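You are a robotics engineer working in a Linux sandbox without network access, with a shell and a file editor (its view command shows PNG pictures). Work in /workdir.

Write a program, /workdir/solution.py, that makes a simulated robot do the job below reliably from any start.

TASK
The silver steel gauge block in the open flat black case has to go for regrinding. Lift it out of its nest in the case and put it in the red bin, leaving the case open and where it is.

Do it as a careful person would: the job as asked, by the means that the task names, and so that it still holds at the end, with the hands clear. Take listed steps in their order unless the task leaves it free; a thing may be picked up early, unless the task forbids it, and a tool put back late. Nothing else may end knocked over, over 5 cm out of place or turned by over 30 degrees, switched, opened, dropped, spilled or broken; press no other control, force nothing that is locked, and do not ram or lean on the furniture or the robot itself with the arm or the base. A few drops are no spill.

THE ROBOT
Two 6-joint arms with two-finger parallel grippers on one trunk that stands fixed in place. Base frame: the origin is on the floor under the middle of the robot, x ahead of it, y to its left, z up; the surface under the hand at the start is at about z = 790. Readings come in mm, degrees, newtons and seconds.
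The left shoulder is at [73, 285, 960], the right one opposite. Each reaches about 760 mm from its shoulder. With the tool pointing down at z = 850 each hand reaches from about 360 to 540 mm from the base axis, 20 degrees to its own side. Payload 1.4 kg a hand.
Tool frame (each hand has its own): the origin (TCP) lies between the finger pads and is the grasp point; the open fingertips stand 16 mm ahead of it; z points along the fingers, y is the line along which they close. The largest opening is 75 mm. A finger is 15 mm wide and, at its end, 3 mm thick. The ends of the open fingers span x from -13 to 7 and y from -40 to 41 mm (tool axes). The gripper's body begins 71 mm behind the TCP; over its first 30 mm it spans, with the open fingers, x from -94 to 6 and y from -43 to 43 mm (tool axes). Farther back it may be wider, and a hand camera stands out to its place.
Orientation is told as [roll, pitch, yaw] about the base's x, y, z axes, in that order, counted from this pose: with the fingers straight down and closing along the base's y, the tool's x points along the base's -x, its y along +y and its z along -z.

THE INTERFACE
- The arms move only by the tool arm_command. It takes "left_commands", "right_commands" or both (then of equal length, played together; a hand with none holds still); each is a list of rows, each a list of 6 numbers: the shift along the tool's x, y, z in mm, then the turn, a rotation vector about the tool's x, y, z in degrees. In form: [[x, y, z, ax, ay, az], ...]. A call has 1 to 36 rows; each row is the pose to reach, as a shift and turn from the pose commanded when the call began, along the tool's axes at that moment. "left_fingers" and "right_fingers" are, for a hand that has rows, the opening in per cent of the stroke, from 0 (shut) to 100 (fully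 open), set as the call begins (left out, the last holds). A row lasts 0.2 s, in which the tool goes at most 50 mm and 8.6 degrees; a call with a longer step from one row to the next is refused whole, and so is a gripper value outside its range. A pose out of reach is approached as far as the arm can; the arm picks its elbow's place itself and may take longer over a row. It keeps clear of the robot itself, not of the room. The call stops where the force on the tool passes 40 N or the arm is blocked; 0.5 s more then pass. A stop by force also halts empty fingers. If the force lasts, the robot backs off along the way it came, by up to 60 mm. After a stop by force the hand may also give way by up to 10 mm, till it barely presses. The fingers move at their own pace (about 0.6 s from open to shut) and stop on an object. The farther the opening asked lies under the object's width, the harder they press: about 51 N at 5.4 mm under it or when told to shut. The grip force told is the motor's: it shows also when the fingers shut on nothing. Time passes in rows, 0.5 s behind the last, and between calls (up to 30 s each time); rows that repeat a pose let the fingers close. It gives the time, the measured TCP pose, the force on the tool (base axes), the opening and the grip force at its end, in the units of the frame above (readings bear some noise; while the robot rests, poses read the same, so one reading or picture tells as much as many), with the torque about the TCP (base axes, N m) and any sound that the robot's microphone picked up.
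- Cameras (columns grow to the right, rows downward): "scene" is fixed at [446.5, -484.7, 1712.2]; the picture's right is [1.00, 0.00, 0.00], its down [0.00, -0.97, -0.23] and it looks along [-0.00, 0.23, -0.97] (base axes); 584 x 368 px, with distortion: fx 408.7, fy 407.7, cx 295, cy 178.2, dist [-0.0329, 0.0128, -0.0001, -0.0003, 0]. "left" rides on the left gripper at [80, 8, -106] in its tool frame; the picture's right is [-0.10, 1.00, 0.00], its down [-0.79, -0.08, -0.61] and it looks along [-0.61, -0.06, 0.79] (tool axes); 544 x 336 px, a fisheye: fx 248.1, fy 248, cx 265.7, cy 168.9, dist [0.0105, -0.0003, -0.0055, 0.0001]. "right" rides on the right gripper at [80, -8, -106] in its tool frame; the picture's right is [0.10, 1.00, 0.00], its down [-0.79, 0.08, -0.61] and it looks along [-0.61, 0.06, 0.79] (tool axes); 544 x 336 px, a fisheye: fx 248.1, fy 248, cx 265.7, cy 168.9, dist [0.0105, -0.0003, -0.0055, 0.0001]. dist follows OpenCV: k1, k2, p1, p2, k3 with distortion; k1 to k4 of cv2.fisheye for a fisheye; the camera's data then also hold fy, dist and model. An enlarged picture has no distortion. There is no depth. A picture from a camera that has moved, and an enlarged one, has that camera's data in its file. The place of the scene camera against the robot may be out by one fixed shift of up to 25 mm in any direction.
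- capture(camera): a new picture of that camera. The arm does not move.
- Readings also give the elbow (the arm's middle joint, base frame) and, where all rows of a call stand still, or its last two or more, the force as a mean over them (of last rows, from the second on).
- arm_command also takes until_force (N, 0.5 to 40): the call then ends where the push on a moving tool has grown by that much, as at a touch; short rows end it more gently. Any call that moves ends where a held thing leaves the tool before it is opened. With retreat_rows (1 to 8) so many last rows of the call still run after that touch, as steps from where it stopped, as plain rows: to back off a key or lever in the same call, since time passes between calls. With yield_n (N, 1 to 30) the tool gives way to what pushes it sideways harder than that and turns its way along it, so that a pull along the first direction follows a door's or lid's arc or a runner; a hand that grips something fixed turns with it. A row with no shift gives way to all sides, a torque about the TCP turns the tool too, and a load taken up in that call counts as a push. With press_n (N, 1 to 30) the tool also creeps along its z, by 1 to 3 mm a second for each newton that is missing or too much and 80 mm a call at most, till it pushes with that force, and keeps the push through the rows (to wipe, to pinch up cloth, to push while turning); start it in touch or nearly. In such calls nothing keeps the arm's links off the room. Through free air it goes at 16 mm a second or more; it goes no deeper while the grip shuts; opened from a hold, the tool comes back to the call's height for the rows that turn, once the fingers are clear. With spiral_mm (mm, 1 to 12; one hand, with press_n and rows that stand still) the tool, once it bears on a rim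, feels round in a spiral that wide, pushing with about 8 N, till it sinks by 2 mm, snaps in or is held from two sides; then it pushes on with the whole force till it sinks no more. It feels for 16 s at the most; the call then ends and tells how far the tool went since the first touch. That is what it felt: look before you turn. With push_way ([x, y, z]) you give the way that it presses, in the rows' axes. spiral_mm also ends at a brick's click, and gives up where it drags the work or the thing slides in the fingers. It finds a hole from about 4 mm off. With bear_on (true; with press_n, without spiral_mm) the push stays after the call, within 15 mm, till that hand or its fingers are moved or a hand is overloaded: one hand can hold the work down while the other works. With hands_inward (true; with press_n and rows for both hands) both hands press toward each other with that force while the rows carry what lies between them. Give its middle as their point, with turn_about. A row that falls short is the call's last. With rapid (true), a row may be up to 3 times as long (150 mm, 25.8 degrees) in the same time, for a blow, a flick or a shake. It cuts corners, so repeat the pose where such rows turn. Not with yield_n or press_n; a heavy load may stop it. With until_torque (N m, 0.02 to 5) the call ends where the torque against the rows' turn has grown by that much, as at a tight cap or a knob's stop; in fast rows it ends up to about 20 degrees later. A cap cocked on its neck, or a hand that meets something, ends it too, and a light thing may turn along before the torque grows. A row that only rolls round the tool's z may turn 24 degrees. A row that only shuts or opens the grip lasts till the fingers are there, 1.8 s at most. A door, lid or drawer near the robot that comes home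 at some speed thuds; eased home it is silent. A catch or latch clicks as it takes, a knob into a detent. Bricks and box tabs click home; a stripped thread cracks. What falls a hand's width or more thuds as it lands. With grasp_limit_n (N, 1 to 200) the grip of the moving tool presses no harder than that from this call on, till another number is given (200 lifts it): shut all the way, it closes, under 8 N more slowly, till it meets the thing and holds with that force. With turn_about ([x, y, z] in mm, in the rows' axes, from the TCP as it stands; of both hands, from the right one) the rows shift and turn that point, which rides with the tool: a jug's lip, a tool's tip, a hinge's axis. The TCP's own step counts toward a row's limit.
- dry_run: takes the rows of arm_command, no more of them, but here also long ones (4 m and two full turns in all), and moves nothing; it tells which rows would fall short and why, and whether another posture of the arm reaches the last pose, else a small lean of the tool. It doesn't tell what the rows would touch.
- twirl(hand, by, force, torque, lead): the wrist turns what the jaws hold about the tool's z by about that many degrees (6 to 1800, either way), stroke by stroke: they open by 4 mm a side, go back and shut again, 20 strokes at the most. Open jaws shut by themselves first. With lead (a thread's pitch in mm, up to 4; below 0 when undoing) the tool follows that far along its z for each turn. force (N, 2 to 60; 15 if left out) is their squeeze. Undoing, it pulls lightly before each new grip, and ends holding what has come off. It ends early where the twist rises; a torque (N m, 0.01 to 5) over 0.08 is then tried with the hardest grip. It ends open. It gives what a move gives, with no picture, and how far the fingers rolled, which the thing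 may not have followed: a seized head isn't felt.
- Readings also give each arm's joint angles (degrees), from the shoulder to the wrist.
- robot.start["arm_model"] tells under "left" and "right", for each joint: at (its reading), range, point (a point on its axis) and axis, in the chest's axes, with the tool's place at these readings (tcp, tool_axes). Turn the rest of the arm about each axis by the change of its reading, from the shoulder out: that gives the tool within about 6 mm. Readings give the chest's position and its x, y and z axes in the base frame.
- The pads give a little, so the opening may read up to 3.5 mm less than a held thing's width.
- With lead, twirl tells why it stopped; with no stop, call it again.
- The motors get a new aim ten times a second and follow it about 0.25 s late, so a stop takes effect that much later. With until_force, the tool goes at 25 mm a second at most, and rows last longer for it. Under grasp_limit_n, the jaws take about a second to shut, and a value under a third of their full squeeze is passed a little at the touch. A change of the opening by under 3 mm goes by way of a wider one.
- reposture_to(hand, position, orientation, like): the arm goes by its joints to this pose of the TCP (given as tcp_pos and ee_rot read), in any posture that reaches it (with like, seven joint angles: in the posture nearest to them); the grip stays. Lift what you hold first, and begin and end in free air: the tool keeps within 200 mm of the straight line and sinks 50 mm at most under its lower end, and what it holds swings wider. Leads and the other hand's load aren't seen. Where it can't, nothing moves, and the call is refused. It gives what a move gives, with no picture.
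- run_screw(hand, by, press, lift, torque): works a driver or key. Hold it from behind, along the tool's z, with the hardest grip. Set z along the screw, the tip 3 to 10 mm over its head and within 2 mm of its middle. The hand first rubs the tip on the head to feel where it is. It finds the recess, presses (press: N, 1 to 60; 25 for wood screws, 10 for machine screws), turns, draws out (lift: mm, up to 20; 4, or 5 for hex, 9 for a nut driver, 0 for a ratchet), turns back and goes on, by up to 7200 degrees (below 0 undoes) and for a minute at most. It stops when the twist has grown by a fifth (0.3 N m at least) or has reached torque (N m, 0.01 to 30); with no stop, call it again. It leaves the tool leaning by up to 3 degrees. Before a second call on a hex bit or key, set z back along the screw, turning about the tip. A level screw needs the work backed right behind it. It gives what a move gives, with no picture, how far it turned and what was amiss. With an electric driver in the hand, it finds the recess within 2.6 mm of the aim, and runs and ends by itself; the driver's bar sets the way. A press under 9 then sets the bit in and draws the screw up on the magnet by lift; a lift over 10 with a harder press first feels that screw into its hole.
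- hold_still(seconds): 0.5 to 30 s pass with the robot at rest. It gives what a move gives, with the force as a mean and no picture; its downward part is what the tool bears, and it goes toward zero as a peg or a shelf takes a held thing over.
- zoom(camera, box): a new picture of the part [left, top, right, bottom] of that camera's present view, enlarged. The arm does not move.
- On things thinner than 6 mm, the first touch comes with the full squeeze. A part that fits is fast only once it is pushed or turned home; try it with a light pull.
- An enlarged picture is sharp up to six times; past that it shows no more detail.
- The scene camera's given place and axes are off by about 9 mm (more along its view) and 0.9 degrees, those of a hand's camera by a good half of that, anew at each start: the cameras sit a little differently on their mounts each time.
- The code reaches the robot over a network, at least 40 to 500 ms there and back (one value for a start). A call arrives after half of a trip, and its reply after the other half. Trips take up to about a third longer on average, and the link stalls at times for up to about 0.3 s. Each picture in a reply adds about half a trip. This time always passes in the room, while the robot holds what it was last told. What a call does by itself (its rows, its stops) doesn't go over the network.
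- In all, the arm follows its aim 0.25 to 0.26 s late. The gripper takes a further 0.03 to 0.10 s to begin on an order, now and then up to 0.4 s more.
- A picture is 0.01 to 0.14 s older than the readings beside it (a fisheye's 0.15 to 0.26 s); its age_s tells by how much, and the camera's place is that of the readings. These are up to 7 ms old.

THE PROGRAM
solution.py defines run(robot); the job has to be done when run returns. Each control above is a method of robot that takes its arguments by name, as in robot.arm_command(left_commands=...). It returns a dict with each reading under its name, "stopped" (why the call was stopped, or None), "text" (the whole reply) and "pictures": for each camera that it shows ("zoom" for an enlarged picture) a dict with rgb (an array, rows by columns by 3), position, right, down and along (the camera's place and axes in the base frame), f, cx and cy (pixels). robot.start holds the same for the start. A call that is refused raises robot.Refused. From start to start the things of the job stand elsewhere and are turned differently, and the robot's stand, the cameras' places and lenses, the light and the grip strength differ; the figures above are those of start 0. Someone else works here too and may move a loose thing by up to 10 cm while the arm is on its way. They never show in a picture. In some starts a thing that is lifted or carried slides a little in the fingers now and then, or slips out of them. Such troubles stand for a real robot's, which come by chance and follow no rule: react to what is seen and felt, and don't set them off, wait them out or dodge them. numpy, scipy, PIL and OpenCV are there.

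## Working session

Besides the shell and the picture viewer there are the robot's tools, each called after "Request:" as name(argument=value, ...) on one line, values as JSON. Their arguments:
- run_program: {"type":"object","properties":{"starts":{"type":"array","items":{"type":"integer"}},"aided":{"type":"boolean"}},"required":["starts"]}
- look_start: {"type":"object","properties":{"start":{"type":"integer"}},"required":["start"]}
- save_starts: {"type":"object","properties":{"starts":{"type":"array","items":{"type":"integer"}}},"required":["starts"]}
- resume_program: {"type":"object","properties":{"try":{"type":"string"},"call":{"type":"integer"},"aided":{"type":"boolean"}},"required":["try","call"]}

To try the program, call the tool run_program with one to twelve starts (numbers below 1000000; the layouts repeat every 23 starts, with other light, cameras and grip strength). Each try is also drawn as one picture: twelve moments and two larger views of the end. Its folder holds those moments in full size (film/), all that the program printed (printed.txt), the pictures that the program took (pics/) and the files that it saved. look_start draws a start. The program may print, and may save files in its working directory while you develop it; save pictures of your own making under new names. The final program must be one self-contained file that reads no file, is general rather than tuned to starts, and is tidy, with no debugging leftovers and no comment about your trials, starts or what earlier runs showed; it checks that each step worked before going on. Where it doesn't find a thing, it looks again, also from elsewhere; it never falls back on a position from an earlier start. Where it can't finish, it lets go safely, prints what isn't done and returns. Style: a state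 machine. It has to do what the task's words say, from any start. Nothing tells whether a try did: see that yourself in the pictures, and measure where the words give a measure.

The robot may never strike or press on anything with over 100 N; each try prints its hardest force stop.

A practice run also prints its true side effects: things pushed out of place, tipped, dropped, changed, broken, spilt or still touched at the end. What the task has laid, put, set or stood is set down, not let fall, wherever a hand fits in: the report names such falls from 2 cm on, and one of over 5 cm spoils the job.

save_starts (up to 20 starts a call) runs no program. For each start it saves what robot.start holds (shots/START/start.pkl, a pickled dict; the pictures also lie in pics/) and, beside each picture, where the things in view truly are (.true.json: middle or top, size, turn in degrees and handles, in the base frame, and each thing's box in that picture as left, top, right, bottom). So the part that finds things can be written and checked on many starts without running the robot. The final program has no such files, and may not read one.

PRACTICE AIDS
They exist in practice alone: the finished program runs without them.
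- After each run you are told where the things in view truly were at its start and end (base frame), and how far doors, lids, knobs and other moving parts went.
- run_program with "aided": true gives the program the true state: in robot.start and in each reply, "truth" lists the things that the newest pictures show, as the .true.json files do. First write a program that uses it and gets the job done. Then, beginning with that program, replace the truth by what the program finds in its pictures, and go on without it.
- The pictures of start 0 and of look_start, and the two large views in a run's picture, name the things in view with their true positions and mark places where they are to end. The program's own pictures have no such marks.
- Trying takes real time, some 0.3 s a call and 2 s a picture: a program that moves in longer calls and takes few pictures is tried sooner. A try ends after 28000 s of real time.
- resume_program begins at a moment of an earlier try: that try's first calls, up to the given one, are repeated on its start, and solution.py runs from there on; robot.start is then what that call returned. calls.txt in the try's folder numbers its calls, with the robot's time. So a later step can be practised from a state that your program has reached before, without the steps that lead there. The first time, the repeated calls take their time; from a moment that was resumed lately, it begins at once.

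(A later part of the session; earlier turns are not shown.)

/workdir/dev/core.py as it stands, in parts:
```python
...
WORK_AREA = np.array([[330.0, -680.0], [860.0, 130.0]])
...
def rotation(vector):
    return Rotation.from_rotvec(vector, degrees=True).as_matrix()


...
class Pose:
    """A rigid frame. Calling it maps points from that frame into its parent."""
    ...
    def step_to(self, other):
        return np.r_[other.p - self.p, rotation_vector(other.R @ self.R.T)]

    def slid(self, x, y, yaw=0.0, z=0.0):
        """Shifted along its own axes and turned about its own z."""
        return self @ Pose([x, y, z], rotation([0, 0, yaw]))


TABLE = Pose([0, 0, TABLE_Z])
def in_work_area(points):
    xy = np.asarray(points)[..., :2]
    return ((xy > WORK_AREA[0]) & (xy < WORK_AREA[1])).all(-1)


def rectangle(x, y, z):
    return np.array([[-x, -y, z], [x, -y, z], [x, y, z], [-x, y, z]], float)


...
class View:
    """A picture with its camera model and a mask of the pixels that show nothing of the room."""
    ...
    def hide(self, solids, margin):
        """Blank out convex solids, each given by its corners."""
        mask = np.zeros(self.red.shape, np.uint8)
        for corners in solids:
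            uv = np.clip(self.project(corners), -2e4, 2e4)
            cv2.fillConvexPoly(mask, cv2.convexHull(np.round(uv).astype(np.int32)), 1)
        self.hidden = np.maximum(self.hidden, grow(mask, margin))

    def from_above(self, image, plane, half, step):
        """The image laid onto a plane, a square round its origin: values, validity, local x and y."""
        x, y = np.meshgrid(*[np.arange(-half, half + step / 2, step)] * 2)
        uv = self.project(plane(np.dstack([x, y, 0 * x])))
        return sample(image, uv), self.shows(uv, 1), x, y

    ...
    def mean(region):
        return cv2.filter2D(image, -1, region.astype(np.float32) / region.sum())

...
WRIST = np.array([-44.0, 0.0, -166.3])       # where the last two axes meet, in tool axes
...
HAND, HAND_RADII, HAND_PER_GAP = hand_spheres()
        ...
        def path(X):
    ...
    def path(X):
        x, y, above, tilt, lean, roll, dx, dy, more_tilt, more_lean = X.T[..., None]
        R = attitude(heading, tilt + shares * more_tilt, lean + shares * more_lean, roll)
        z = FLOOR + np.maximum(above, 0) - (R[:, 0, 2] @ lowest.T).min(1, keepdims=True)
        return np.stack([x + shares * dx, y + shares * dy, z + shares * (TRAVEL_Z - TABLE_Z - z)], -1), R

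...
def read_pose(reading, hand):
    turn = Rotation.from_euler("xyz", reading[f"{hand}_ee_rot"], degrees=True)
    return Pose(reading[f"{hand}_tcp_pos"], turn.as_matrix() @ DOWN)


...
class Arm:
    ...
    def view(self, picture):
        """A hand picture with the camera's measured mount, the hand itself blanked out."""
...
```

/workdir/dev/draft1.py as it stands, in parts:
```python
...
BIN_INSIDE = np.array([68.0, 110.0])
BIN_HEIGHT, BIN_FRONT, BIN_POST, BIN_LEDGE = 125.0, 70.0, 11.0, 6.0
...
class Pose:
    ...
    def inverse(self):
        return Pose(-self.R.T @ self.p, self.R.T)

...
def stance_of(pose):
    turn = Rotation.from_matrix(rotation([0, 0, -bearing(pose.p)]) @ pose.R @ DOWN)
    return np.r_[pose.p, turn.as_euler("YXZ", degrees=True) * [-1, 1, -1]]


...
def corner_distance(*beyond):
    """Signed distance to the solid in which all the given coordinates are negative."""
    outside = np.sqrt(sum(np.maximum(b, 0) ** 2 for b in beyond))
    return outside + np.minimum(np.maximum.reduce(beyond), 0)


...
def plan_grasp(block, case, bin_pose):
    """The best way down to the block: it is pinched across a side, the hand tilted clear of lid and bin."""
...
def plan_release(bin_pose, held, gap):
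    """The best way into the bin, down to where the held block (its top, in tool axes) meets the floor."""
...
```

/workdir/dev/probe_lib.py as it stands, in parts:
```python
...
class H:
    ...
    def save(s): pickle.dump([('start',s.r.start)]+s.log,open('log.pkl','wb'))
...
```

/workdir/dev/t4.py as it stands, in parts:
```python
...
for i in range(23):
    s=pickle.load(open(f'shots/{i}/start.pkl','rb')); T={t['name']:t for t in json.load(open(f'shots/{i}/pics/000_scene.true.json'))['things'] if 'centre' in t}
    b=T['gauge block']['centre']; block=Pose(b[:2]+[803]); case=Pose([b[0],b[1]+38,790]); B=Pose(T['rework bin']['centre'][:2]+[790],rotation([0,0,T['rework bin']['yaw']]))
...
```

```bash
cd /workdir && cat > dev/t7.py <<'EOF'
import sys,pickle,glob; sys.path.insert(0,'dev')
from core import *
np.set_printoptions(suppress=True,precision=1,linewidth=200)
for f in sys.argv[1:]:
    L=pickle.load(open(f+'/log.pkl','rb')); cmd=read_pose(L[0][2],'right'); prev=cmd; pq=np.array(L[0][2]['right_joint angles']); print(f)
    for i,(n,k,r) in enumerate(L):
        if n=='arm_command' and 'right_commands' in k:
            row=k['right_commands'][-1]; old=cmd; cmd=cmd@Pose(row[:3],rotation(row[3:])); p=read_pose(r,'right'); q=np.array(r['right_joint angles'])
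            if p.p[2]<900: print(i,'cmdstep',old.step_to(cmd)[:3],'moved',prev.step_to(p)[:3],'lead',p.step_to(cmd),'dq',q-pq,'F',r['right_force'],r['right_finger_gap'])
            if r['stopped'] or 'out of reach' in r['text']: cmd=p
            prev=p; pq=q
EOF
python3 dev/t7.py runs/007_start0 runs/007_start5 runs/008_start2 runs/008_start7 | cut -c1-220
python3 - <<'EOF'
from PIL import Image
import os
d='/workdir/runs/008_start6/pics/'
fs=sorted(f for f in os.listdir(d) if f.endswith('.png')); print(fs)
EOF
```

```text
runs/007_start0
31 cmdstep [  1.7  -2.2 -42.8] moved [  2.7  -0.5 -41.2] lead [-0.9 -2.3 -8.3 -0.   0.9 -0.3] dq [-0.2  2.1  0.   6.  -7.9  0.   0.1] F [0.3, 0.7, 1.2] 33.7
35 cmdstep [ -0.9   0.4 -42.4] moved [ -0.6  -1.  -44.1] lead [-1.1 -0.9 -6.6 -0.1  0.7 -0.1] dq [ 0.1  2.7  0.   5.9 -8.6  0.3  0.1] F [1.5, 0.6, 1.3] 33.7
38 cmdstep [-4.2  0.7 -6.8] moved [-3.9 -0.1 -8.1] lead [-1.4 -0.  -5.3 -0.2  0.8 -0.2] dq [ 0.1  0.   0.   1.7 -1.6  0.1  0.1] F [0.6, 0.7, 1.9] 33.7
41 cmdstep [  0.3   1.8 -22.3] moved [  0.2   0.7 -21.4] lead [-1.3  1.1 -6.2 -0.1  0.3 -0.3] dq [ 0.1  2.5  0.   0.7 -2.4  0.   0. ] F [-1.9, -0.6, 1.4] 33.7
43 cmdstep [0. 0. 0.] moved [1.2 0.9 0.5] lead [-2.5  0.2 -6.7 -0.3  0.7 -0. ] dq [ 0.1  0.   0.   0.  -0.4  0.1  0.3] F [0.4, 0.0, 2.3] 18.9
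44 cmdstep [-0.1  0.3 29.3] moved [-7.5 -3.6  9. ] lead [ 4.9  4.  13.6  0.6 -1.7  0.2] dq [-0.1 -1.3  0.  -0.4  3.5  0.   0. ] F [-1.0, 0.0, -3.6] 18.9
52 cmdstep [ -1.8  -6.2 -63.7] moved [ -0.9  -5.1 -62.8] lead [ 1.2 -1.9 -3.   0.2  0.1  0.3] dq [-0.6  8.6  0.  -0.4 -2.3  0.2 -0.3] F [-6.2, 3.6, -1.4] 18.9
54 cmdstep [ -2.5  -2.4 -42.1] moved [ -0.3  -3.6 -42.1] lead [-1.  -0.7 -3.1  0.3  0.4  0.1] dq [-0.3  7.5  0.  -3.5  0.   0.1 -0.9] F [-10.3, 6.1, 0.1] 18.9
55 cmdstep [-1.  -0.7 -3.1] moved [-0.2 -0.7 -3.6] lead [-1.8 -0.6 -2.5  0.3  0.4  0. ] dq [-0.1  1.1  0.  -1.2  0.6  0.1 -0.3] F [0.7, -0.1, -0.1] 18.9
56 cmdstep [0. 0. 0.] moved [-0.6  0.1  0.6] lead [-1.2 -0.7 -3.1  0.1  0.2  0.2] dq [-0.1  0.1  0.  -0.1  0.3 -0.1  0. ] F [-6.2, 3.2, 0.3] 30.8
runs/007_start5
17 cmdstep [  3.4  -0.6 -42.7] moved [  3.5   1.  -39.4] lead [ 0.2 -2.2 -8.5 -0.3  0.8 -0. ] dq [-0.1  1.9  0.   5.4 -6.9 -0.2 -0.1] F [3.6, 1.4, 2.1] 33.9
21 cmdstep [  2.9  -0.1 -44.2] moved [  3.    0.4 -44.3] lead [ 0.  -2.7 -8.4 -0.3  0.8 -0.2] dq [-0.1  3.   0.   4.4 -7.1  0.  -0.1] F [-3.7, 0.0, 1.4] 33.9
24 cmdstep [-0.6 -4.2 -8.6] moved [ -0.5  -5.5 -11.5] lead [-0.1 -1.4 -5.5 -0.3  0.4 -0.1] dq [-0.6  1.2  0.   0.   0.  -0.3 -0.2] F [-7.2, -2.4, 0.6] 33.9
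25 cmdstep [-0.1  1.3  2.9] moved [-0.4  0.5 -0.6] lead [ 0.2 -0.6 -1.9 -0.1  0.1  0.1] dq [ 0.2  0.   0.   0.2 -0.3  0.2  0. ] F [-8.0, -3.0, 0.8] 33.9
26 cmdstep [0.3 0.8 3.5] moved [-0.3  0.3  0.4] lead [ 0.8 -0.   1.2  0.1 -0.3  0.2] dq [0.  0.  0.  0.  0.1 0.  0. ] F [-2.1, -0.7, -0.7] 33.9
27 cmdstep [0.6 0.5 3.1] moved [0.8 0.4 0.4] lead [ 0.6  0.1  4.   0.1 -0.4 -0. ] dq [ 0.  -0.1  0.   0.  -0.3 -0.2 -0.2] F [3.9, 1.0, 0.2] 33.9
30 cmdstep [ -0.8   2.  -20. ] moved [ 2.6  2.5 -7.1] lead [-2.8 -0.3 -9.  -0.4  0.5 -0.3] dq [ 0.1  0.1  0.   2.  -3.3  0.   0. ] F [0.4, 0.2, 1.3] 33.9
31 cmdstep [ -3.4  -0.5 -12.9] moved [ -2.1  -0.5 -12.4] lead [-4.  -0.3 -9.5 -0.4  0.9 -0.3] dq [ 0.1  1.   0.   0.9 -1.1  0.4  0.3] F [1.3, 0.4, 1.4] 33.9
33 cmdstep [0. 0. 0.] moved [ 0.3 -0.2  0. ] lead [-4.3 -0.1 -9.5 -0.3  1.1  0.1] dq [ 0.1  0.   0.   0.  -0.1  0.3  0.2] F [1.8, -0.7, 2.4] 18.7
34 cmdstep [ 2.4 -0.3 32.9] moved [-7.4 -3.7  8.2] lead [ 5.4  3.3 15.2  0.8 -1.6  0.2] dq [-0.1 -0.7  0.  -1.5  4.3 -0.2 -0.3] F [4.0, 2.5, -3.5] 18.7
42 cmdstep [ -2.    5.4 -64.2] moved [ -2.4   3.2 -66.5] lead [ 1.3 -0.7 -2.2  0.   0.2 -0.1] dq [ 0.1  8.5  0.  -5.7  4.7 -0.8  0. ] F [-12.0, 0.3, -0.6] 18.7
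44 cmdstep [ -0.6   3.2 -42.5] moved [ -0.5   1.4 -41. ] lead [ 1.1  1.1 -3.7  0.1 -0.1  0.1] dq [ 0.   7.8  0.  -8.7  5.9 -0.4  0. ] F [-6.5, 0.6, 0.5] 18.7
45 cmdstep [ 1.2  1.1 -3.7] moved [ 1.5  1.4 -3.2] lead [ 0.8  0.8 -4.2  0.3 -0.3  0.2] dq [ 0.1  0.9  0.  -1.   0.2  0.   0. ] F [-7.0, 0.5, -0.5] 18.7
46 cmdstep [0. 0. 0.] moved [ 0.7 -0.6  1. ] lead [ 0.1  1.4 -5.2  0.3 -0.1  0.2] dq [ 0.  -0.1  0.   0.  -0.1  0.   0. ] F [4.4, -0.6, 0.9] 30.7
runs/008_start2
16 cmdstep [  3.3   2.1 -47.4] moved [  3.5   1.2 -50.3] lead [ 2.3  0.1 -5.6 -0.   0.1 -0.2] dq [ 0.1  3.7  0.   4.4 -6.1  0.4  0.2] F [3.5, 0.7, 1.2] 35.0
20 cmdstep [  4.3   2.3 -47.4] moved [  8.6   3.  -43.9] lead [-2.1 -0.6 -9.1 -0.3  0.9 -0.2] dq [ 0.1  4.3  0.   2.2 -6.6 -0.1  0.1] F [-0.4, 0.4, 1.3] 35.0
23 cmdstep [ 1.2  1.5 -8.1] moved [ -1.1   0.9 -12.4] lead [ 0.2 -0.  -4.8 -0.4  0.2 -0.1] dq [ 0.2  2.2  0.  -1.7  1.   0.3  0.3] F [3.6, 0.9, 1.0] 35.0
24 cmdstep [2.3 0.6 4.3] moved [1.9 0.2 1.3] lead [ 0.6  0.4 -1.9 -0.4 -0.3  0. ] dq [ 0.   0.2  0.  -0.7  0.3  0.2  0. ] F [-5.3, -2.4, 0.1] 35.0
25 cmdstep [0.4 0.4 3. ] moved [ 0.9  0.1 -0.4] lead [ 0.   0.7  1.5 -0.3 -0.2 -0. ] dq [ 0.1 -0.1  0.   0.5 -0.9  0.2 -0.2] F [1.9, 0.3, 0.1] 35.0
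26 cmdstep [-0.5  0.3  3.4] moved [-0.2 -0.2 -0.1] lead [-0.3  1.2  5.  -0.2 -0.3 -0.1] dq [0.  0.  0.  0.  0.1 0.  0. ] F [1.9, 0.5, -0.4] 35.0
27 cmdstep [-0.3  0.5  3.5] moved [-1.4 -0.2 -0.4] lead [ 0.7  1.9  8.8  0.1 -0.6 -0. ] dq [ 0.   0.   0.  -0.1  0.4  0.1  0. ] F [-2.9, -1.5, -1.3] 35.0
30 cmdstep [2.1 3.3 5.1] moved [1.9 2.3 6.2] lead [ 0.9  2.9  7.7  0.1 -0.8  0.2] dq [ 0.2  0.1  0.  -1.6  1.3  0.   0.2] F [-1.2, -1.1, -0.4] 35.0
33 cmdstep [ -2.1  -0.2 -25.3] moved [ -0.5   1.1 -13.7] lead [-0.7  1.6 -3.9 -0.1 -0.   0.2] dq [ 0.  -0.5  0.   4.6 -5.1 -0.2 -0.1] F [2.1, 0.3, 0.3] 35.0
34 cmdstep [ -1.6  -1.3 -11.6] moved [-1.2 -0.4 -6.7] lead [-1.1  0.6 -8.8 -0.3  0.8  0.2] dq [ 0.   0.1  0.   1.3 -1.4 -0.1  0. ] F [0.4, 1.2, 2.6] 35.0
35 cmdstep [-0.4 -0.9 -4.9] moved [-0.8 -0.4 -4.8] lead [-0.7  0.1 -8.9 -0.3  0.8  0.1] dq [ 0.   1.   0.  -1.   0.8  0.   0. ] F [-11.7, -4.3, 1.8] 35.0
37 cmdstep [0. 0. 0.] moved [2.2 1.  0. ] lead [-2.9 -0.9 -8.9 -0.4  0.8  0.1] dq [ 0.   0.6  0.  -1.1  0.5 -0.1  0. ] F [-5.5, -1.8, 1.0] 18.7
38 cmdstep [ 3.   0.4 32.7] moved [-5.7 -1.8  7.9] lead [ 5.9  1.3 15.9  0.3 -1.9 -0. ] dq [-0.1 -0.1  0.  -2.2  4.2  0.   0. ] F [0.3, -0.6, -2.9] 18.7
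46 cmdstep [ -2.9   3.7 -65.7] moved [ -2.6   3.3 -57.6] lead [ 0.8 -1.2 -3.3  0.4  0.6 -0.1] dq [ 0.   3.5  0.   7.1 -8.3 -0.6 -0.3] F [-1.6, 0.6, 0.9] 18.7
48 cmdstep [ -4.2  -2.1 -41.5] moved [ -5.7   0.6 -41.8] lead [ 2.3 -3.9 -3.  -0.  -0.1  0.3] dq [-0.3  4.9  0.   1.  -2.5 -0.7 -0.2] F [-4.5, 1.6, 1.0] 18.7
49 cmdstep [ 2.3 -3.9 -3. ] moved [ 4.4 -3.9  0. ] lead [ 0.3 -4.  -6.   0.1  0.2 -0. ] dq [-0.3  0.9  0.  -1.5  0.1  0.  -0.8] F [-4.4, 1.4, 1.2] 18.7
50 cmdstep [-2.1 -0.  -3. ] moved [ 1.4 -1.3 -0.3] lead [-3.2 -2.7 -8.6  0.4  0.9 -0.3] dq [-0.1 -0.1  0.   0.1 -0.5  0.  -0.1] F [0.5, 1.0, 2.0] 18.7
51 cmdstep [0. 0. 0.] moved [-1.9  0.2 -3.5] lead [-1.3 -2.9 -5.1  0.2  0.3 -0.2] dq [ 0.   0.6  0.  -0.1  0.2 -0.1  0.1] F [-3.9, 1.1, 1.3] 30.7
runs/008_start7
17 cmdstep [  0.3  -0.2 -39.9] moved [  1.7   1.3 -29.5] lead [-1.  -0.2 -5.7 -0.1  0.5 -0.2] dq [ 0.1  0.4  0.   6.5 -7.7  0.1  0.1] F [2.2, 0.2, 2.0] 34.4
21 cmdstep [ -0.3   0.8 -40.8] moved [  1.3  -0.1 -36.4] lead [ -2.6   0.7 -10.1  -0.4   0.6   0. ] dq [-0.1  2.   0.   5.1 -7.5  0.   0. ] F [-0.5, -0.3, 2.0] 34.4
37 cmdstep [ -0.    1.  -40.2] moved [ -0.4   1.1 -38.5] lead [-0.1  0.7 -8.5 -0.1  0.7  0.1] dq [ 0.1  1.1  0.   6.8 -7.8 -0.3  0.2] F [-3.2, -1.7, 1.2] 38.4
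41 cmdstep [ -1.1   0.6 -39.7] moved [  0.4   1.6 -39.8] lead [-1.6 -0.3 -8.4 -0.2  0.7 -0.1] dq [ 0.1  2.5  0.   4.7 -7.3  0.2  0.1] F [-0.3, -0.5, 1.8] 38.4
44 cmdstep [-6.  -1.2 -8. ] moved [ -5.   -1.4 -11. ] lead [-2.6 -0.1 -5.4 -0.2  0.1 -0.5] dq [ 0.3  0.1  0.   2.1 -1.4  0.6  0.1] F [1.2, 1.2, 1.8] 38.4
47 cmdstep [ -0.3   0.5 -20.1] moved [ -0.2   0.2 -17.7] lead [-2.6  0.2 -7.8 -0.5  0.4 -0.3] dq [ 0.   0.8  0.   3.4 -5.2  0.   0.2] F [1.1, 0.4, 1.8] 38.4
49 cmdstep [0. 0. 0.] moved [-0.1  0.   0. ] lead [-2.5  0.2 -7.8 -0.5  0.4 -0. ] dq [0.  0.  0.  0.  0.  0.2 0.3] F [0.5, -1.1, 1.7] 18.6
50 cmdstep [ 0.4 -0.9 29.3] moved [-7.9 -3.7  4.4] lead [ 5.8  3.  17.1  0.6 -1.8  0.2] dq [ 0.  -0.9  0.  -0.5  3.8 -0.1 -0.3] F [-1.0, -1.0, -3.7] 18.6
58 cmdstep [ -0.4  -0.1 -62. ] moved [  1.2  -0.5 -44.6] lead [-1.  -1.2 -9.   0.2  0.8 -0.1] dq [ 0.1  1.4  0.   7.7 -8.9  0.1  0.3] F [-0.5, 0.4, 1.4] 18.6
60 cmdstep [ -1.1  -0.3 -43.4] moved [  0.5  -0.7 -46.6] lead [-2.6 -0.8 -5.9  0.2  0.6 -0.1] dq [-0.2  4.2  0.   3.2 -5.8  0.   0.3] F [-0.4, -0.5, 0.7] 18.6
61 cmdstep [-2.6 -0.8 -5.9] moved [-2.7 -1.  -6.7] lead [-2.5 -0.6 -5.   0.1  0.5 -0.1] dq [-0.1  0.8  0.   0.1 -0.1  0.  -0.1] F [-3.3, 1.6, 2.0] 18.6
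62 cmdstep [0. 0. 0.] moved [ 0.1  0.4 -0.1] lead [-2.6 -1.  -4.9  0.1  0.5 -0.1] dq [0.  0.  0.  0.  0.  0.  0.1] F [-3.4, 1.4, 0.4] 30.8
['000_left.png', '000_right.png', '000_scene.png', '002_scene.png', '004_right.png', '007_right.png', '008_zoom.png', '012_scene.png', '013_right.png', '014_zoom.png', '016_scene.png', '017_right.png', '018_zoom.png', '020_scene.png', '021_right.png', '022_zoom.png', '024_right.png', '025_zoom.png', '027_right.png', '028_zoom.png', '031_right.png', '038_right.png', '039_zoom.png', '041_zoom.png', '042_zoom.png', '043_scene.png', '045_right.png', '048_right.png', '049_zoom.png', '050_zoom.png', '051_zoom.png', '053_right.png', '054_zoom.png', '056_zoom.png', '058_right.png', '059_zoom.png', '060_zoom.png', '061_zoom.png', '062_scene.png', '064_right.png', '067_right.png', '068_zoom.png', '069_zoom.png']
```

```bash
cd /workdir
cat > dev/mont.py <<'EOF'
import sys
from PIL import Image
cols=int(sys.argv[1]); w=int(sys.argv[2]); fs=sys.argv[3:]
ims=[Image.open(f).convert('RGB') for f in fs]; ims=[i.resize((w,round(i.height*w/i.width))) for i in ims]
rows=[ims[i:i+cols] for i in range(0,len(ims),cols)]
W=Image.new('RGB',(w*cols,sum(max(i.height for i in r) for r in rows))); y=0
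for r in rows:
    for k,i in enumerate(r): W.paste(i,(k*w,y))
    y+=max(i.height for i in r)
W.save('/tmp/a.png')
EOF
l(){ ls runs/$1/pics/*right.png | tail -$2 | head -1; }
python3 dev/mont.py 3 450 runs/008_start6/pics/{038_right,048_right,053_right,039_zoom,041_zoom,049_zoom}.png $(l 007_start0 3) $(l 007_start0 2) $(l 007_start0 1) $(l 007_start1 3) $(l 007_start1 2) $(l 007_start5 2) $(l 008_start3 3) $(l 008_start3 2) $(l 008_start7 2)
```

```text
(no output)
```

View /tmp/a.png

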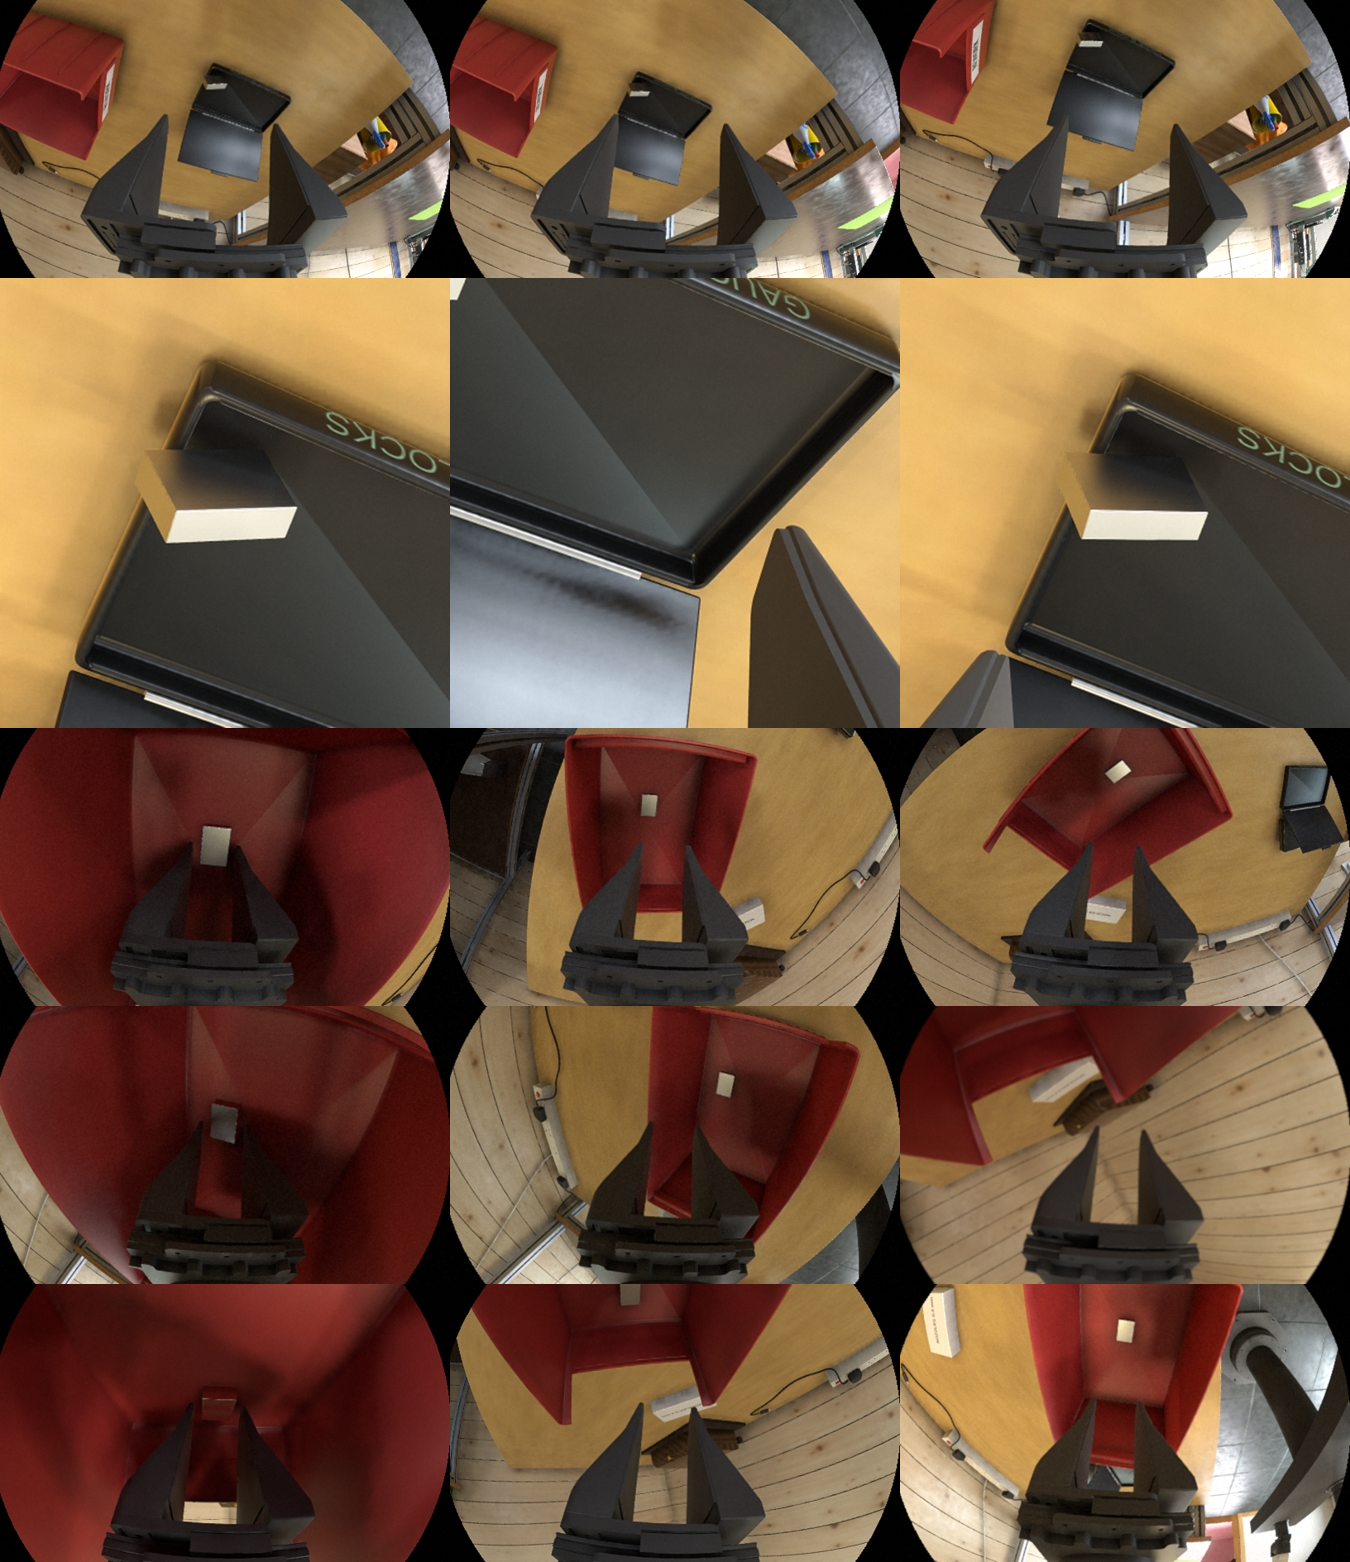

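```bash
cd /workdir && cat > dev/t8.py <<'EOF'
import sys,pickle,json,time
src=''.join(open(f'dev/{n}.py').read() for n in('p1_geom','p2_vision','p3_plan')); exec(src); np.set_printoptions(suppress=True,precision=0,linewidth=200)
old=inside_bin
def sym(points):
    x, y, z = np.moveaxis(points, -1, 0)
    return corner_distance(np.minimum(BIN_INSIDE[0] - abs(x), BIN_INSIDE[1] - BIN_LEDGE - abs(y)), z-BIN_HEIGHT)
for i in range(23):
    T={t['name']:t for t in json.load(open(f'shots/{i}/pics/000_scene.true.json'))['things'] if 'centre' in t}
    b=T['gauge block']['centre']; block=Pose(b[:2]+[803]); case=Pose([b[0],b[1]+38,790]); B=Pose(T['rework bin']['centre'][:2]+[790],rotation([0,0,T['rework bin']['yaw']]))
    g=plan_grasp(block,case,B); out=[]
    for inside_bin in (old,sym):
        r=plan_release(B,g.poses[0].inverse(),20); blk=r.poses[0]@g.poses[0].inverse()
        out.append('c%.0f clr%.0f tilt%.0f h%.0f %s'%(r.cost,r.clearance,np.degrees(np.arccos(blk.R[2,2])),blk([0,0,-4.5])[2]-8.5,stance_of(B@r.poses[0])[3:]))
    print(i,B.p[:2],round(T['rework bin']['yaw']),' | '.join(out))
EOF
python3 dev/t8.py
```

```text
0 [ 483. -463.] 24 c7 clr23 tilt43 h9 [-8.  8. 47.] | c7 clr22 tilt47 h10 [-10.  11.  49.]
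1 [ 634. -375.] -2 c11 clr19 tilt31 h8 [ 22.  11. -93.] | c14 clr18 tilt49 h12 [  22.   -9. -103.]
2 [ 516. -450.] -159 c4 clr23 tilt17 h5 [ 12. -10.  52.] | c9 clr22 tilt47 h10 [-7. 14. 56.]
3 [ 560. -332.] 27 c11 clr17 tilt3 h1 [ 21. -22.  49.] | c10 clr21 tilt48 h11 [ 0. 17. 66.]
4 [ 442. -361.] 92 c7 clr18 tilt1 h0 [32.  4. -9.] | c6 clr24 tilt48 h10 [-16.  -2. -12.]
5 [ 666. -315.] 15 c18 clr13 tilt42 h11 [  28.    5. -101.] | c20 clr12 tilt49 h12 [  28.   -2. -107.]
6 [ 629. -398.] 176 c11 clr19 tilt30 h8 [22. -9. 86.] | c13 clr19 tilt49 h12 [  21.   -9. -103.]
7 [ 511. -457.] -22 c6 clr23 tilt19 h5 [  2.  13. -88.] | c8 clr23 tilt47 h10 [ 3. 15. 98.]
8 [ 490. -344.] -50 c4 clr24 tilt16 h4 [ 13.  10. -45.] | c7 clr22 tilt47 h10 [-10. -12. -50.]
9 [ 558. -457.] 171 c6 clr23 tilt19 h5 [  6. -13.  83.] | c9 clr22 tilt47 h10 [   8.  -14. -105.]
10 [ 456. -418.] 146 c6 clr24 tilt28 h7 [ -1.  -4. 110.] | c8 clr23 tilt47 h10 [ -2. -16. -79.]
11 [ 507. -313.] 132 c7 clr23 tilt41 h9 [ -8.  -8. -45.] | c7 clr23 tilt45 h9 [-10. -11. -47.]
12 [ 567. -323.] 136 c10 clr18 tilt4 h1 [ 28.  21. -39.] | c11 clr20 tilt46 h11 [  1. -17. -56.]
13 [ 462. -440.] 133 c7 clr23 tilt43 h9 [ -4. -10. -65.] | c8 clr22 tilt47 h10 [ -7. -15. -68.]
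14 [ 509. -370.] 10 c6 clr23 tilt30 h7 [  -0.    2. -111.] | c8 clr23 tilt47 h10 [-4. 15. 76.]
15 [ 544. -383.] -153 c4 clr23 tilt16 h4 [ 11. -12.  53.] | c9 clr21 tilt48 h10 [-4. 15. 60.]
16 [ 511. -361.] -104 c2 clr23 tilt15 h4 [17. -1.  6.] | c7 clr21 tilt46 h10 [-15.   0.   7.]
17 [ 485. -335.] 67 c6 clr24 tilt43 h9 [-11.   2.  19.] | c6 clr23 tilt47 h10 [-15.   4.  20.]
18 [ 556. -403.] -61 c4 clr23 tilt20 h5 [ 15.   9. -41.] | c11 clr20 tilt50 h11 [ -0. -17. -48.]
19 [ 511. -300.] -41 c4 clr24 tilt13 h3 [ 11.  11. -49.] | c7 clr23 tilt44 h9 [-10. -12. -52.]
20 [ 677. -298.] -66 c8 clr20 tilt18 h5 [ 23.  -4. -26.] | c18 clr12 tilt25 h6 [57.  7. -4.]
21 [ 578. -387.] -121 c3 clr23 tilt15 h4 [16. -4. 22.] | c17 clr13 tilt25 h6 [56. -7.  9.]
22 [ 526. -410.] -103 c2 clr24 tilt15 h4 [17. -0. -0.] | c10 clr19 tilt43 h11 [-11.  -2.  -1.]
```

Request:
save_starts(starts=[40,41,42,43,44,45,46,47,48,49,50,51,52,53,54,55,56,57,58,59])

```text
shots/40: start.pkl, pics/000_scene.true.json, pics/000_right.true.json, pics/000_left.true.json
shots/41: start.pkl, pics/000_scene.true.json, pics/000_right.true.json, pics/000_left.true.json
shots/42: start.pkl, pics/000_scene.true.json, pics/000_right.true.json, pics/000_left.true.json
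shots/43: start.pkl, pics/000_scene.true.json, pics/000_right.true.json, pics/000_left.true.json
shots/44: start.pkl, pics/000_scene.true.json, pics/000_right.true.json, pics/000_left.true.json
shots/45: start.pkl, pics/000_scene.true.json, pics/000_right.true.json, pics/000_left.true.json
shots/46: start.pkl, pics/000_scene.true.json, pics/000_right.true.json, pics/000_left.true.json
shots/47: start.pkl, pics/000_scene.true.json, pics/000_right.true.json, pics/000_left.true.json
shots/48: start.pkl, pics/000_scene.true.json, pics/000_right.true.json, pics/000_left.true.json
shots/49: start.pkl, pics/000_scene.true.json, pics/000_right.true.json, pics/000_left.true.json
shots/50: start.pkl, pics/000_scene.true.json, pics/000_right.true.json, pics/000_left.true.json
shots/51: start.pkl, pics/000_scene.true.json, pics/000_right.true.json, pics/000_left.true.json
shots/52: start.pkl, pics/000_scene.true.json, pics/000_right.true.json, pics/000_left.true.json
shots/53: start.pkl, pics/000_scene.true.json, pics/000_right.true.json, pics/000_left.true.json
shots/54: start.pkl, pics/000_scene.true.json, pics/000_right.true.json, pics/000_left.true.json
shots/55: start.pkl, pics/000_scene.true.json, pics/000_right.true.json, pics/000_left.true.json
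shots/56: start.pkl, pics/000_scene.true.json, pics/000_right.true.json, pics/000_left.true.json
shots/57: start.pkl, pics/000_scene.true.json, pics/000_right.true.json, pics/000_left.true.json
shots/58: start.pkl, pics/000_scene.true.json, pics/000_right.true.json, pics/000_left.true.json
shots/59: start.pkl, pics/000_scene.true.json, pics/000_right.true.json, pics/000_left.true.json
```

Request:
save_starts(starts=[60,61,62,63,64,65,66,67,68,69,70,71,72,73,74,75,76,77,78,79])

```text
shots/60: start.pkl, pics/000_scene.true.json, pics/000_right.true.json, pics/000_left.true.json
shots/61: start.pkl, pics/000_scene.true.json, pics/000_right.true.json, pics/000_left.true.json
shots/62: start.pkl, pics/000_scene.true.json, pics/000_right.true.json, pics/000_left.true.json
shots/63: start.pkl, pics/000_scene.true.json, pics/000_right.true.json, pics/000_left.true.json
shots/64: start.pkl, pics/000_scene.true.json, pics/000_right.true.json, pics/000_left.true.json
shots/65: start.pkl, pics/000_scene.true.json, pics/000_right.true.json, pics/000_left.true.json
shots/66: start.pkl, pics/000_scene.true.json, pics/000_right.true.json, pics/000_left.true.json
shots/67: start.pkl, pics/000_scene.true.json, pics/000_right.true.json, pics/000_left.true.json
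shots/68: start.pkl, pics/000_scene.true.json, pics/000_right.true.json, pics/000_left.true.json
shots/69: start.pkl, pics/000_scene.true.json, pics/000_right.true.json, pics/000_left.true.json
shots/70: start.pkl, pics/000_scene.true.json, pics/000_right.true.json, pics/000_left.true.json
shots/71: start.pkl, pics/000_scene.true.json, pics/000_right.true.json, pics/000_left.true.json
shots/72: start.pkl, pics/000_scene.true.json, pics/000_right.true.json, pics/000_left.true.json
shots/73: start.pkl, pics/000_scene.true.json, pics/000_right.true.json, pics/000_left.true.json
shots/74: start.pkl, pics/000_scene.true.json, pics/000_right.true.json, pics/000_left.true.json
shots/75: start.pkl, pics/000_scene.true.json, pics/000_right.true.json, pics/000_left.true.json
shots/76: start.pkl, pics/000_scene.true.json, pics/000_right.true.json, pics/000_left.true.json
shots/77: start.pkl, pics/000_scene.true.json, pics/000_right.true.json, pics/000_left.true.json
shots/78: start.pkl, pics/000_scene.true.json, pics/000_right.true.json, pics/000_left.true.json
shots/79: start.pkl, pics/000_scene.true.json, pics/000_right.true.json, pics/000_left.true.json
```

```bash
cd /workdir && cat > dev/t9.py <<'EOF'
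import sys,pickle,json,time; sys.path.insert(0,'dev')
from core import *
np.set_printoptions(suppress=True,precision=2,linewidth=200)
CUBE=np.vstack([rectangle(1,1,z) for z in (-1,1)])
def arm_solids(reading):
    solids=[]
    for hand in ('left','right'):
        tool=read_pose(reading,hand); wrist=tool(WRIST); elbow=np.array(reading[f'{hand}_elbow'])
        solids+=[tool(HAND+HAND_PER_GAP*75), np.vstack([wrist+45*CUBE, elbow+45*CUBE])]
    return solids
def patches(view):
    middle, step = TABLE.slid(*WORK_AREA.mean(0)), 5
    warmth, valid, x, y = view.from_above(view.warmth(), middle, 480, step)
    red = view.from_above(view.red, middle, 480, step)[0]
    wood = valid & (warmth > 0.6)
    black = (valid & (warmth < 0.5) & (red < 0.7 * np.median(red[wood]))).astype(np.float32)
    inner=cv2.GaussianBlur(black,(0,0),7)
    ring=np.zeros((61,61),np.float32); cv2.circle(ring,(30,30),27,1,6); ring/=ring.sum()
    around=cv2.filter2D(black,-1,ring)
    patch=(inner-2*around)*in_work_area(middle(np.dstack([x,y,0*x])))
    peaks=np.flatnonzero((patch>0.1)&(patch==maximum_filter(patch,40)))
    return [(patch.flat[i],middle.slid(x.flat[i],y.flat[i])) for i in sorted(peaks,key=lambda i:-patch.flat[i])]
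tiles=[]
for i in range(80):
    s=pickle.load(open(f'shots/{i}/start.pkl','rb')); T={t['name']:t for t in json.load(open(f'shots/{i%23}/pics/000_scene.true.json'))['things'] if 'centre' in t}
    c=np.array(T['gauge block']['centre'])+[0,38,0]
    v=View(s['pictures']['scene']); v.hide(arm_solids(s),10)
    P=patches(v)
    print(i,[(round(float(a),2),(p.p-c)[:2].round()) for a,p in P[:3]])
    if i<12:
        im=np.array(s['pictures']['scene']['rgb']).copy(); im[v.hidden>0,2]=200; tiles.append(im)
cv2.imwrite('/tmp/a.png',cv2.resize(np.vstack([np.hstack([cv2.resize(t,(584,368)) for t in tiles[k:k+3]]) for k in range(0,12,3)]),None,fx=.75,fy=.75,interpolation=cv2.INTER_AREA)[...,::-1])
EOF
python3 dev/t9.py | sed 's/array//g'
```

```text
0 [(0.94, ([ 40., -20.])), (0.27, ([ -65., -250.]))]
1 [(0.93, ([ 45., -10.])), (0.14, ([-265., -395.]))]
2 [(0.93, ([35., 35.])), (0.17, ([-265., -505.]))]
3 [(0.75, ([95., -5.])), (0.62, ([ -95., -405.])), (0.32, ([-240.,  130.]))]
4 [(0.94, ([65., 10.])), (0.31, ([ -80., -210.])), (0.24, ([-215.,   30.]))]
5 [(0.93, ([55., 20.])), (0.69, ([-265., -440.])), (0.27, ([-255.,  205.]))]
6 [(0.93, ([45., 35.])), (0.26, ([-265., -550.])), (0.21, ([-255.,  155.]))]
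7 [(0.86, ([45., 15.])), (0.7, ([-130., -500.])), (0.11, ([-265.,  -20.]))]
8 [(0.94, ([65., 30.])), (0.53, ([-215., -375.])), (0.36, ([-100., -140.]))]
9 [(0.93, ([ 85., -10.]))]
10 [(0.93, ([40., 10.])), (0.27, ([ -75., -445.]))]
11 [(0.9, ([45., 10.])), (0.25, ([-265.,  140.]))]
12 [(0.94, ([ 75., -10.]))]
13 [(0.93, ([65.,  5.])), (0.25, ([-215., -305.]))]
14 [(0.88, ([55., 10.])), (0.44, ([   0., -350.])), (0.15, ([-215., -510.]))]
15 [(0.94, ([ 60., -10.])), (0.39, ([-265.,    5.]))]
16 [(0.92, ([ 80., -15.])), (0.79, ([-265., -480.])), (0.49, ([-235.,  155.]))]
17 [(0.94, ([50., 20.]))]
18 [(0.93, ([ 40., -15.])), (0.26, ([-270., -260.])), (0.12, ([-305., -470.]))]
19 [(0.94, ([60., 15.])), (0.33, ([-265.,   50.])), (0.18, ([-265., -325.]))]
20 [(0.94, ([50., 20.])), (0.24, ([ -95., -195.]))]
21 [(0.81, ([ 60., -15.])), (0.38, ([ -90., -330.])), (0.32, ([-215., -495.]))]
22 [(0.94, ([20., 10.]))]
23 [(0.88, ([ 50., -35.])), (0.35, ([   5., -500.]))]
24 [(0.88, ([50., -5.])), (0.21, ([-160., -265.])), (0.21, ([-265.,  120.]))]
25 [(0.83, ([90.,  0.])), (0.25, ([-205., -395.])), (0.16, ([-250.,  135.]))]
26 [(0.94, ([55.,  5.])), (0.62, ([-265., -310.])), (0.49, ([-265.,  105.]))]
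27 [(0.73, ([ 50., -55.])), (0.14, ([ -10., -360.]))]
28 [(0.91, ([45., -5.]))]
29 [(0.92, ([70.,  5.])), (0.45, ([-265., -515.])), (0.31, ([-115., -360.]))]
30 [(0.92, ([50., 40.])), (0.46, ([-265.,   95.])), (0.22, ([-175.,  -70.]))]
31 [(0.71, ([30., -5.])), (0.42, ([  35., -340.])), (0.26, ([-215., -580.]))]
32 [(0.93, ([35., 30.])), (0.17, ([-265., -440.]))]
33 [(0.9, ([ 50., -25.])), (0.32, ([-145., -510.])), (0.1, ([ 305., -595.]))]
34 [(0.93, ([40., 10.])), (0.23, ([-260., -150.])), (0.14, ([-265.,  205.]))]
35 [(0.93, ([ 60., -20.]))]
36 [(0.81, ([ 85., -40.])), (0.51, ([ -15., -595.])), (0.11, ([-215.,  110.]))]
37 [(0.92, ([50., 10.])), (0.26, ([-140.,  -95.])), (0.12, ([-215.,  100.]))]
38 [(0.92, ([ 50., -10.])), (0.2, ([-200., -280.]))]
39 [(0.91, ([75., 10.])), (0.63, ([-265., -485.])), (0.16, ([-230.,  160.]))]
40 [(0.93, ([60.,  0.])), (0.38, ([-215., -475.]))]
41 [(0.94, ([75., 10.])), (0.45, ([-255.,  135.])), (0.15, ([-190.,  -50.]))]
42 [(0.95, ([45.,  0.])), (0.36, ([-265.,   60.])), (0.11, ([-235., -120.]))]
43 [(0.94, ([65., 30.])), (0.37, ([-215., -295.])), (0.25, ([-215.,   65.]))]
44 [(0.93, ([45., 15.]))]
45 [(0.74, ([75., 15.])), (0.52, ([ -65., -510.]))]
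46 [(0.77, ([65.,  5.])), (0.41, ([ -10., -550.]))]
47 [(0.93, ([ 40., -10.])), (0.11, ([-265., -420.]))]
48 [(0.93, ([60.,  0.])), (0.26, ([-255., -170.]))]
49 [(0.93, ([35., -5.])), (0.13, ([-265., -470.]))]
50 [(0.87, ([80., 30.])), (0.55, ([  10., -500.]))]
51 [(0.93, ([ 50., -20.])), (0.14, ([-265., -365.]))]
52 [(0.74, ([90.,  5.])), (0.61, ([ -20., -355.]))]
53 [(0.93, ([ 45., -40.])), (0.13, ([-265., -430.]))]
54 [(0.93, ([60., -5.])), (0.41, ([-140., -270.])), (0.29, ([-215., -445.]))]
55 [(0.94, ([15.,  5.]))]
56 [(0.92, ([ 65., -25.])), (0.16, ([-105., -440.]))]
57 [(0.94, ([ 50., -20.])), (0.33, ([-255., -165.]))]
58 [(0.94, ([60., -5.])), (0.19, ([-215., -135.]))]
59 [(0.92, ([25., 10.]))]
60 [(0.92, ([80., 10.])), (0.74, ([ -70., -230.])), (0.33, ([-215., -395.]))]
61 [(0.93, ([ 45., -15.])), (0.12, ([-265., -420.]))]
62 [(0.93, ([ 15., -25.]))]
63 [(0.94, ([45., -5.]))]
64 [(0.77, ([ 50., -10.]))]
65 [(0.91, ([45., -5.])), (0.22, ([-265.,   10.])), (0.18, ([-225., -155.]))]
66 [(0.94, ([45., -5.])), (0.34, ([-175., -200.]))]
67 [(0.94, ([60., 15.]))]
68 [(0.92, ([45., 20.])), (0.14, ([-215., -520.]))]
69 [(0.91, ([85., 15.])), (0.65, ([ -65., -505.])), (0.19, ([-215.,  140.]))]
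70 [(0.89, ([ 65., -15.])), (0.2, ([-255., -475.])), (0.19, ([-175., -280.]))]
71 [(0.94, ([ 60., -20.])), (0.55, ([-265., -455.])), (0.17, ([-265., -105.]))]
72 [(0.93, ([30.,  5.])), (0.25, ([-265.,    0.])), (0.15, ([-265., -595.]))]
73 [(0.93, ([ 75., -10.])), (0.46, ([  90., -350.])), (0.44, ([-215., -520.]))]
74 [(0.92, ([ 40., -20.])), (0.39, ([-265., -555.])), (0.22, ([-110., -360.]))]
75 [(0.88, ([55., 10.])), (0.24, ([-265., -450.])), (0.22, ([-245.,  120.]))]
76 [(0.75, ([80.,  0.])), (0.35, ([ -80., -545.]))]
77 [(0.94, ([55., 10.]))]
78 [(0.91, ([95.,  0.])), (0.18, ([-225., -400.])), (0.17, ([-265., -540.]))]
79 [(0.93, ([10., 25.]))]
```

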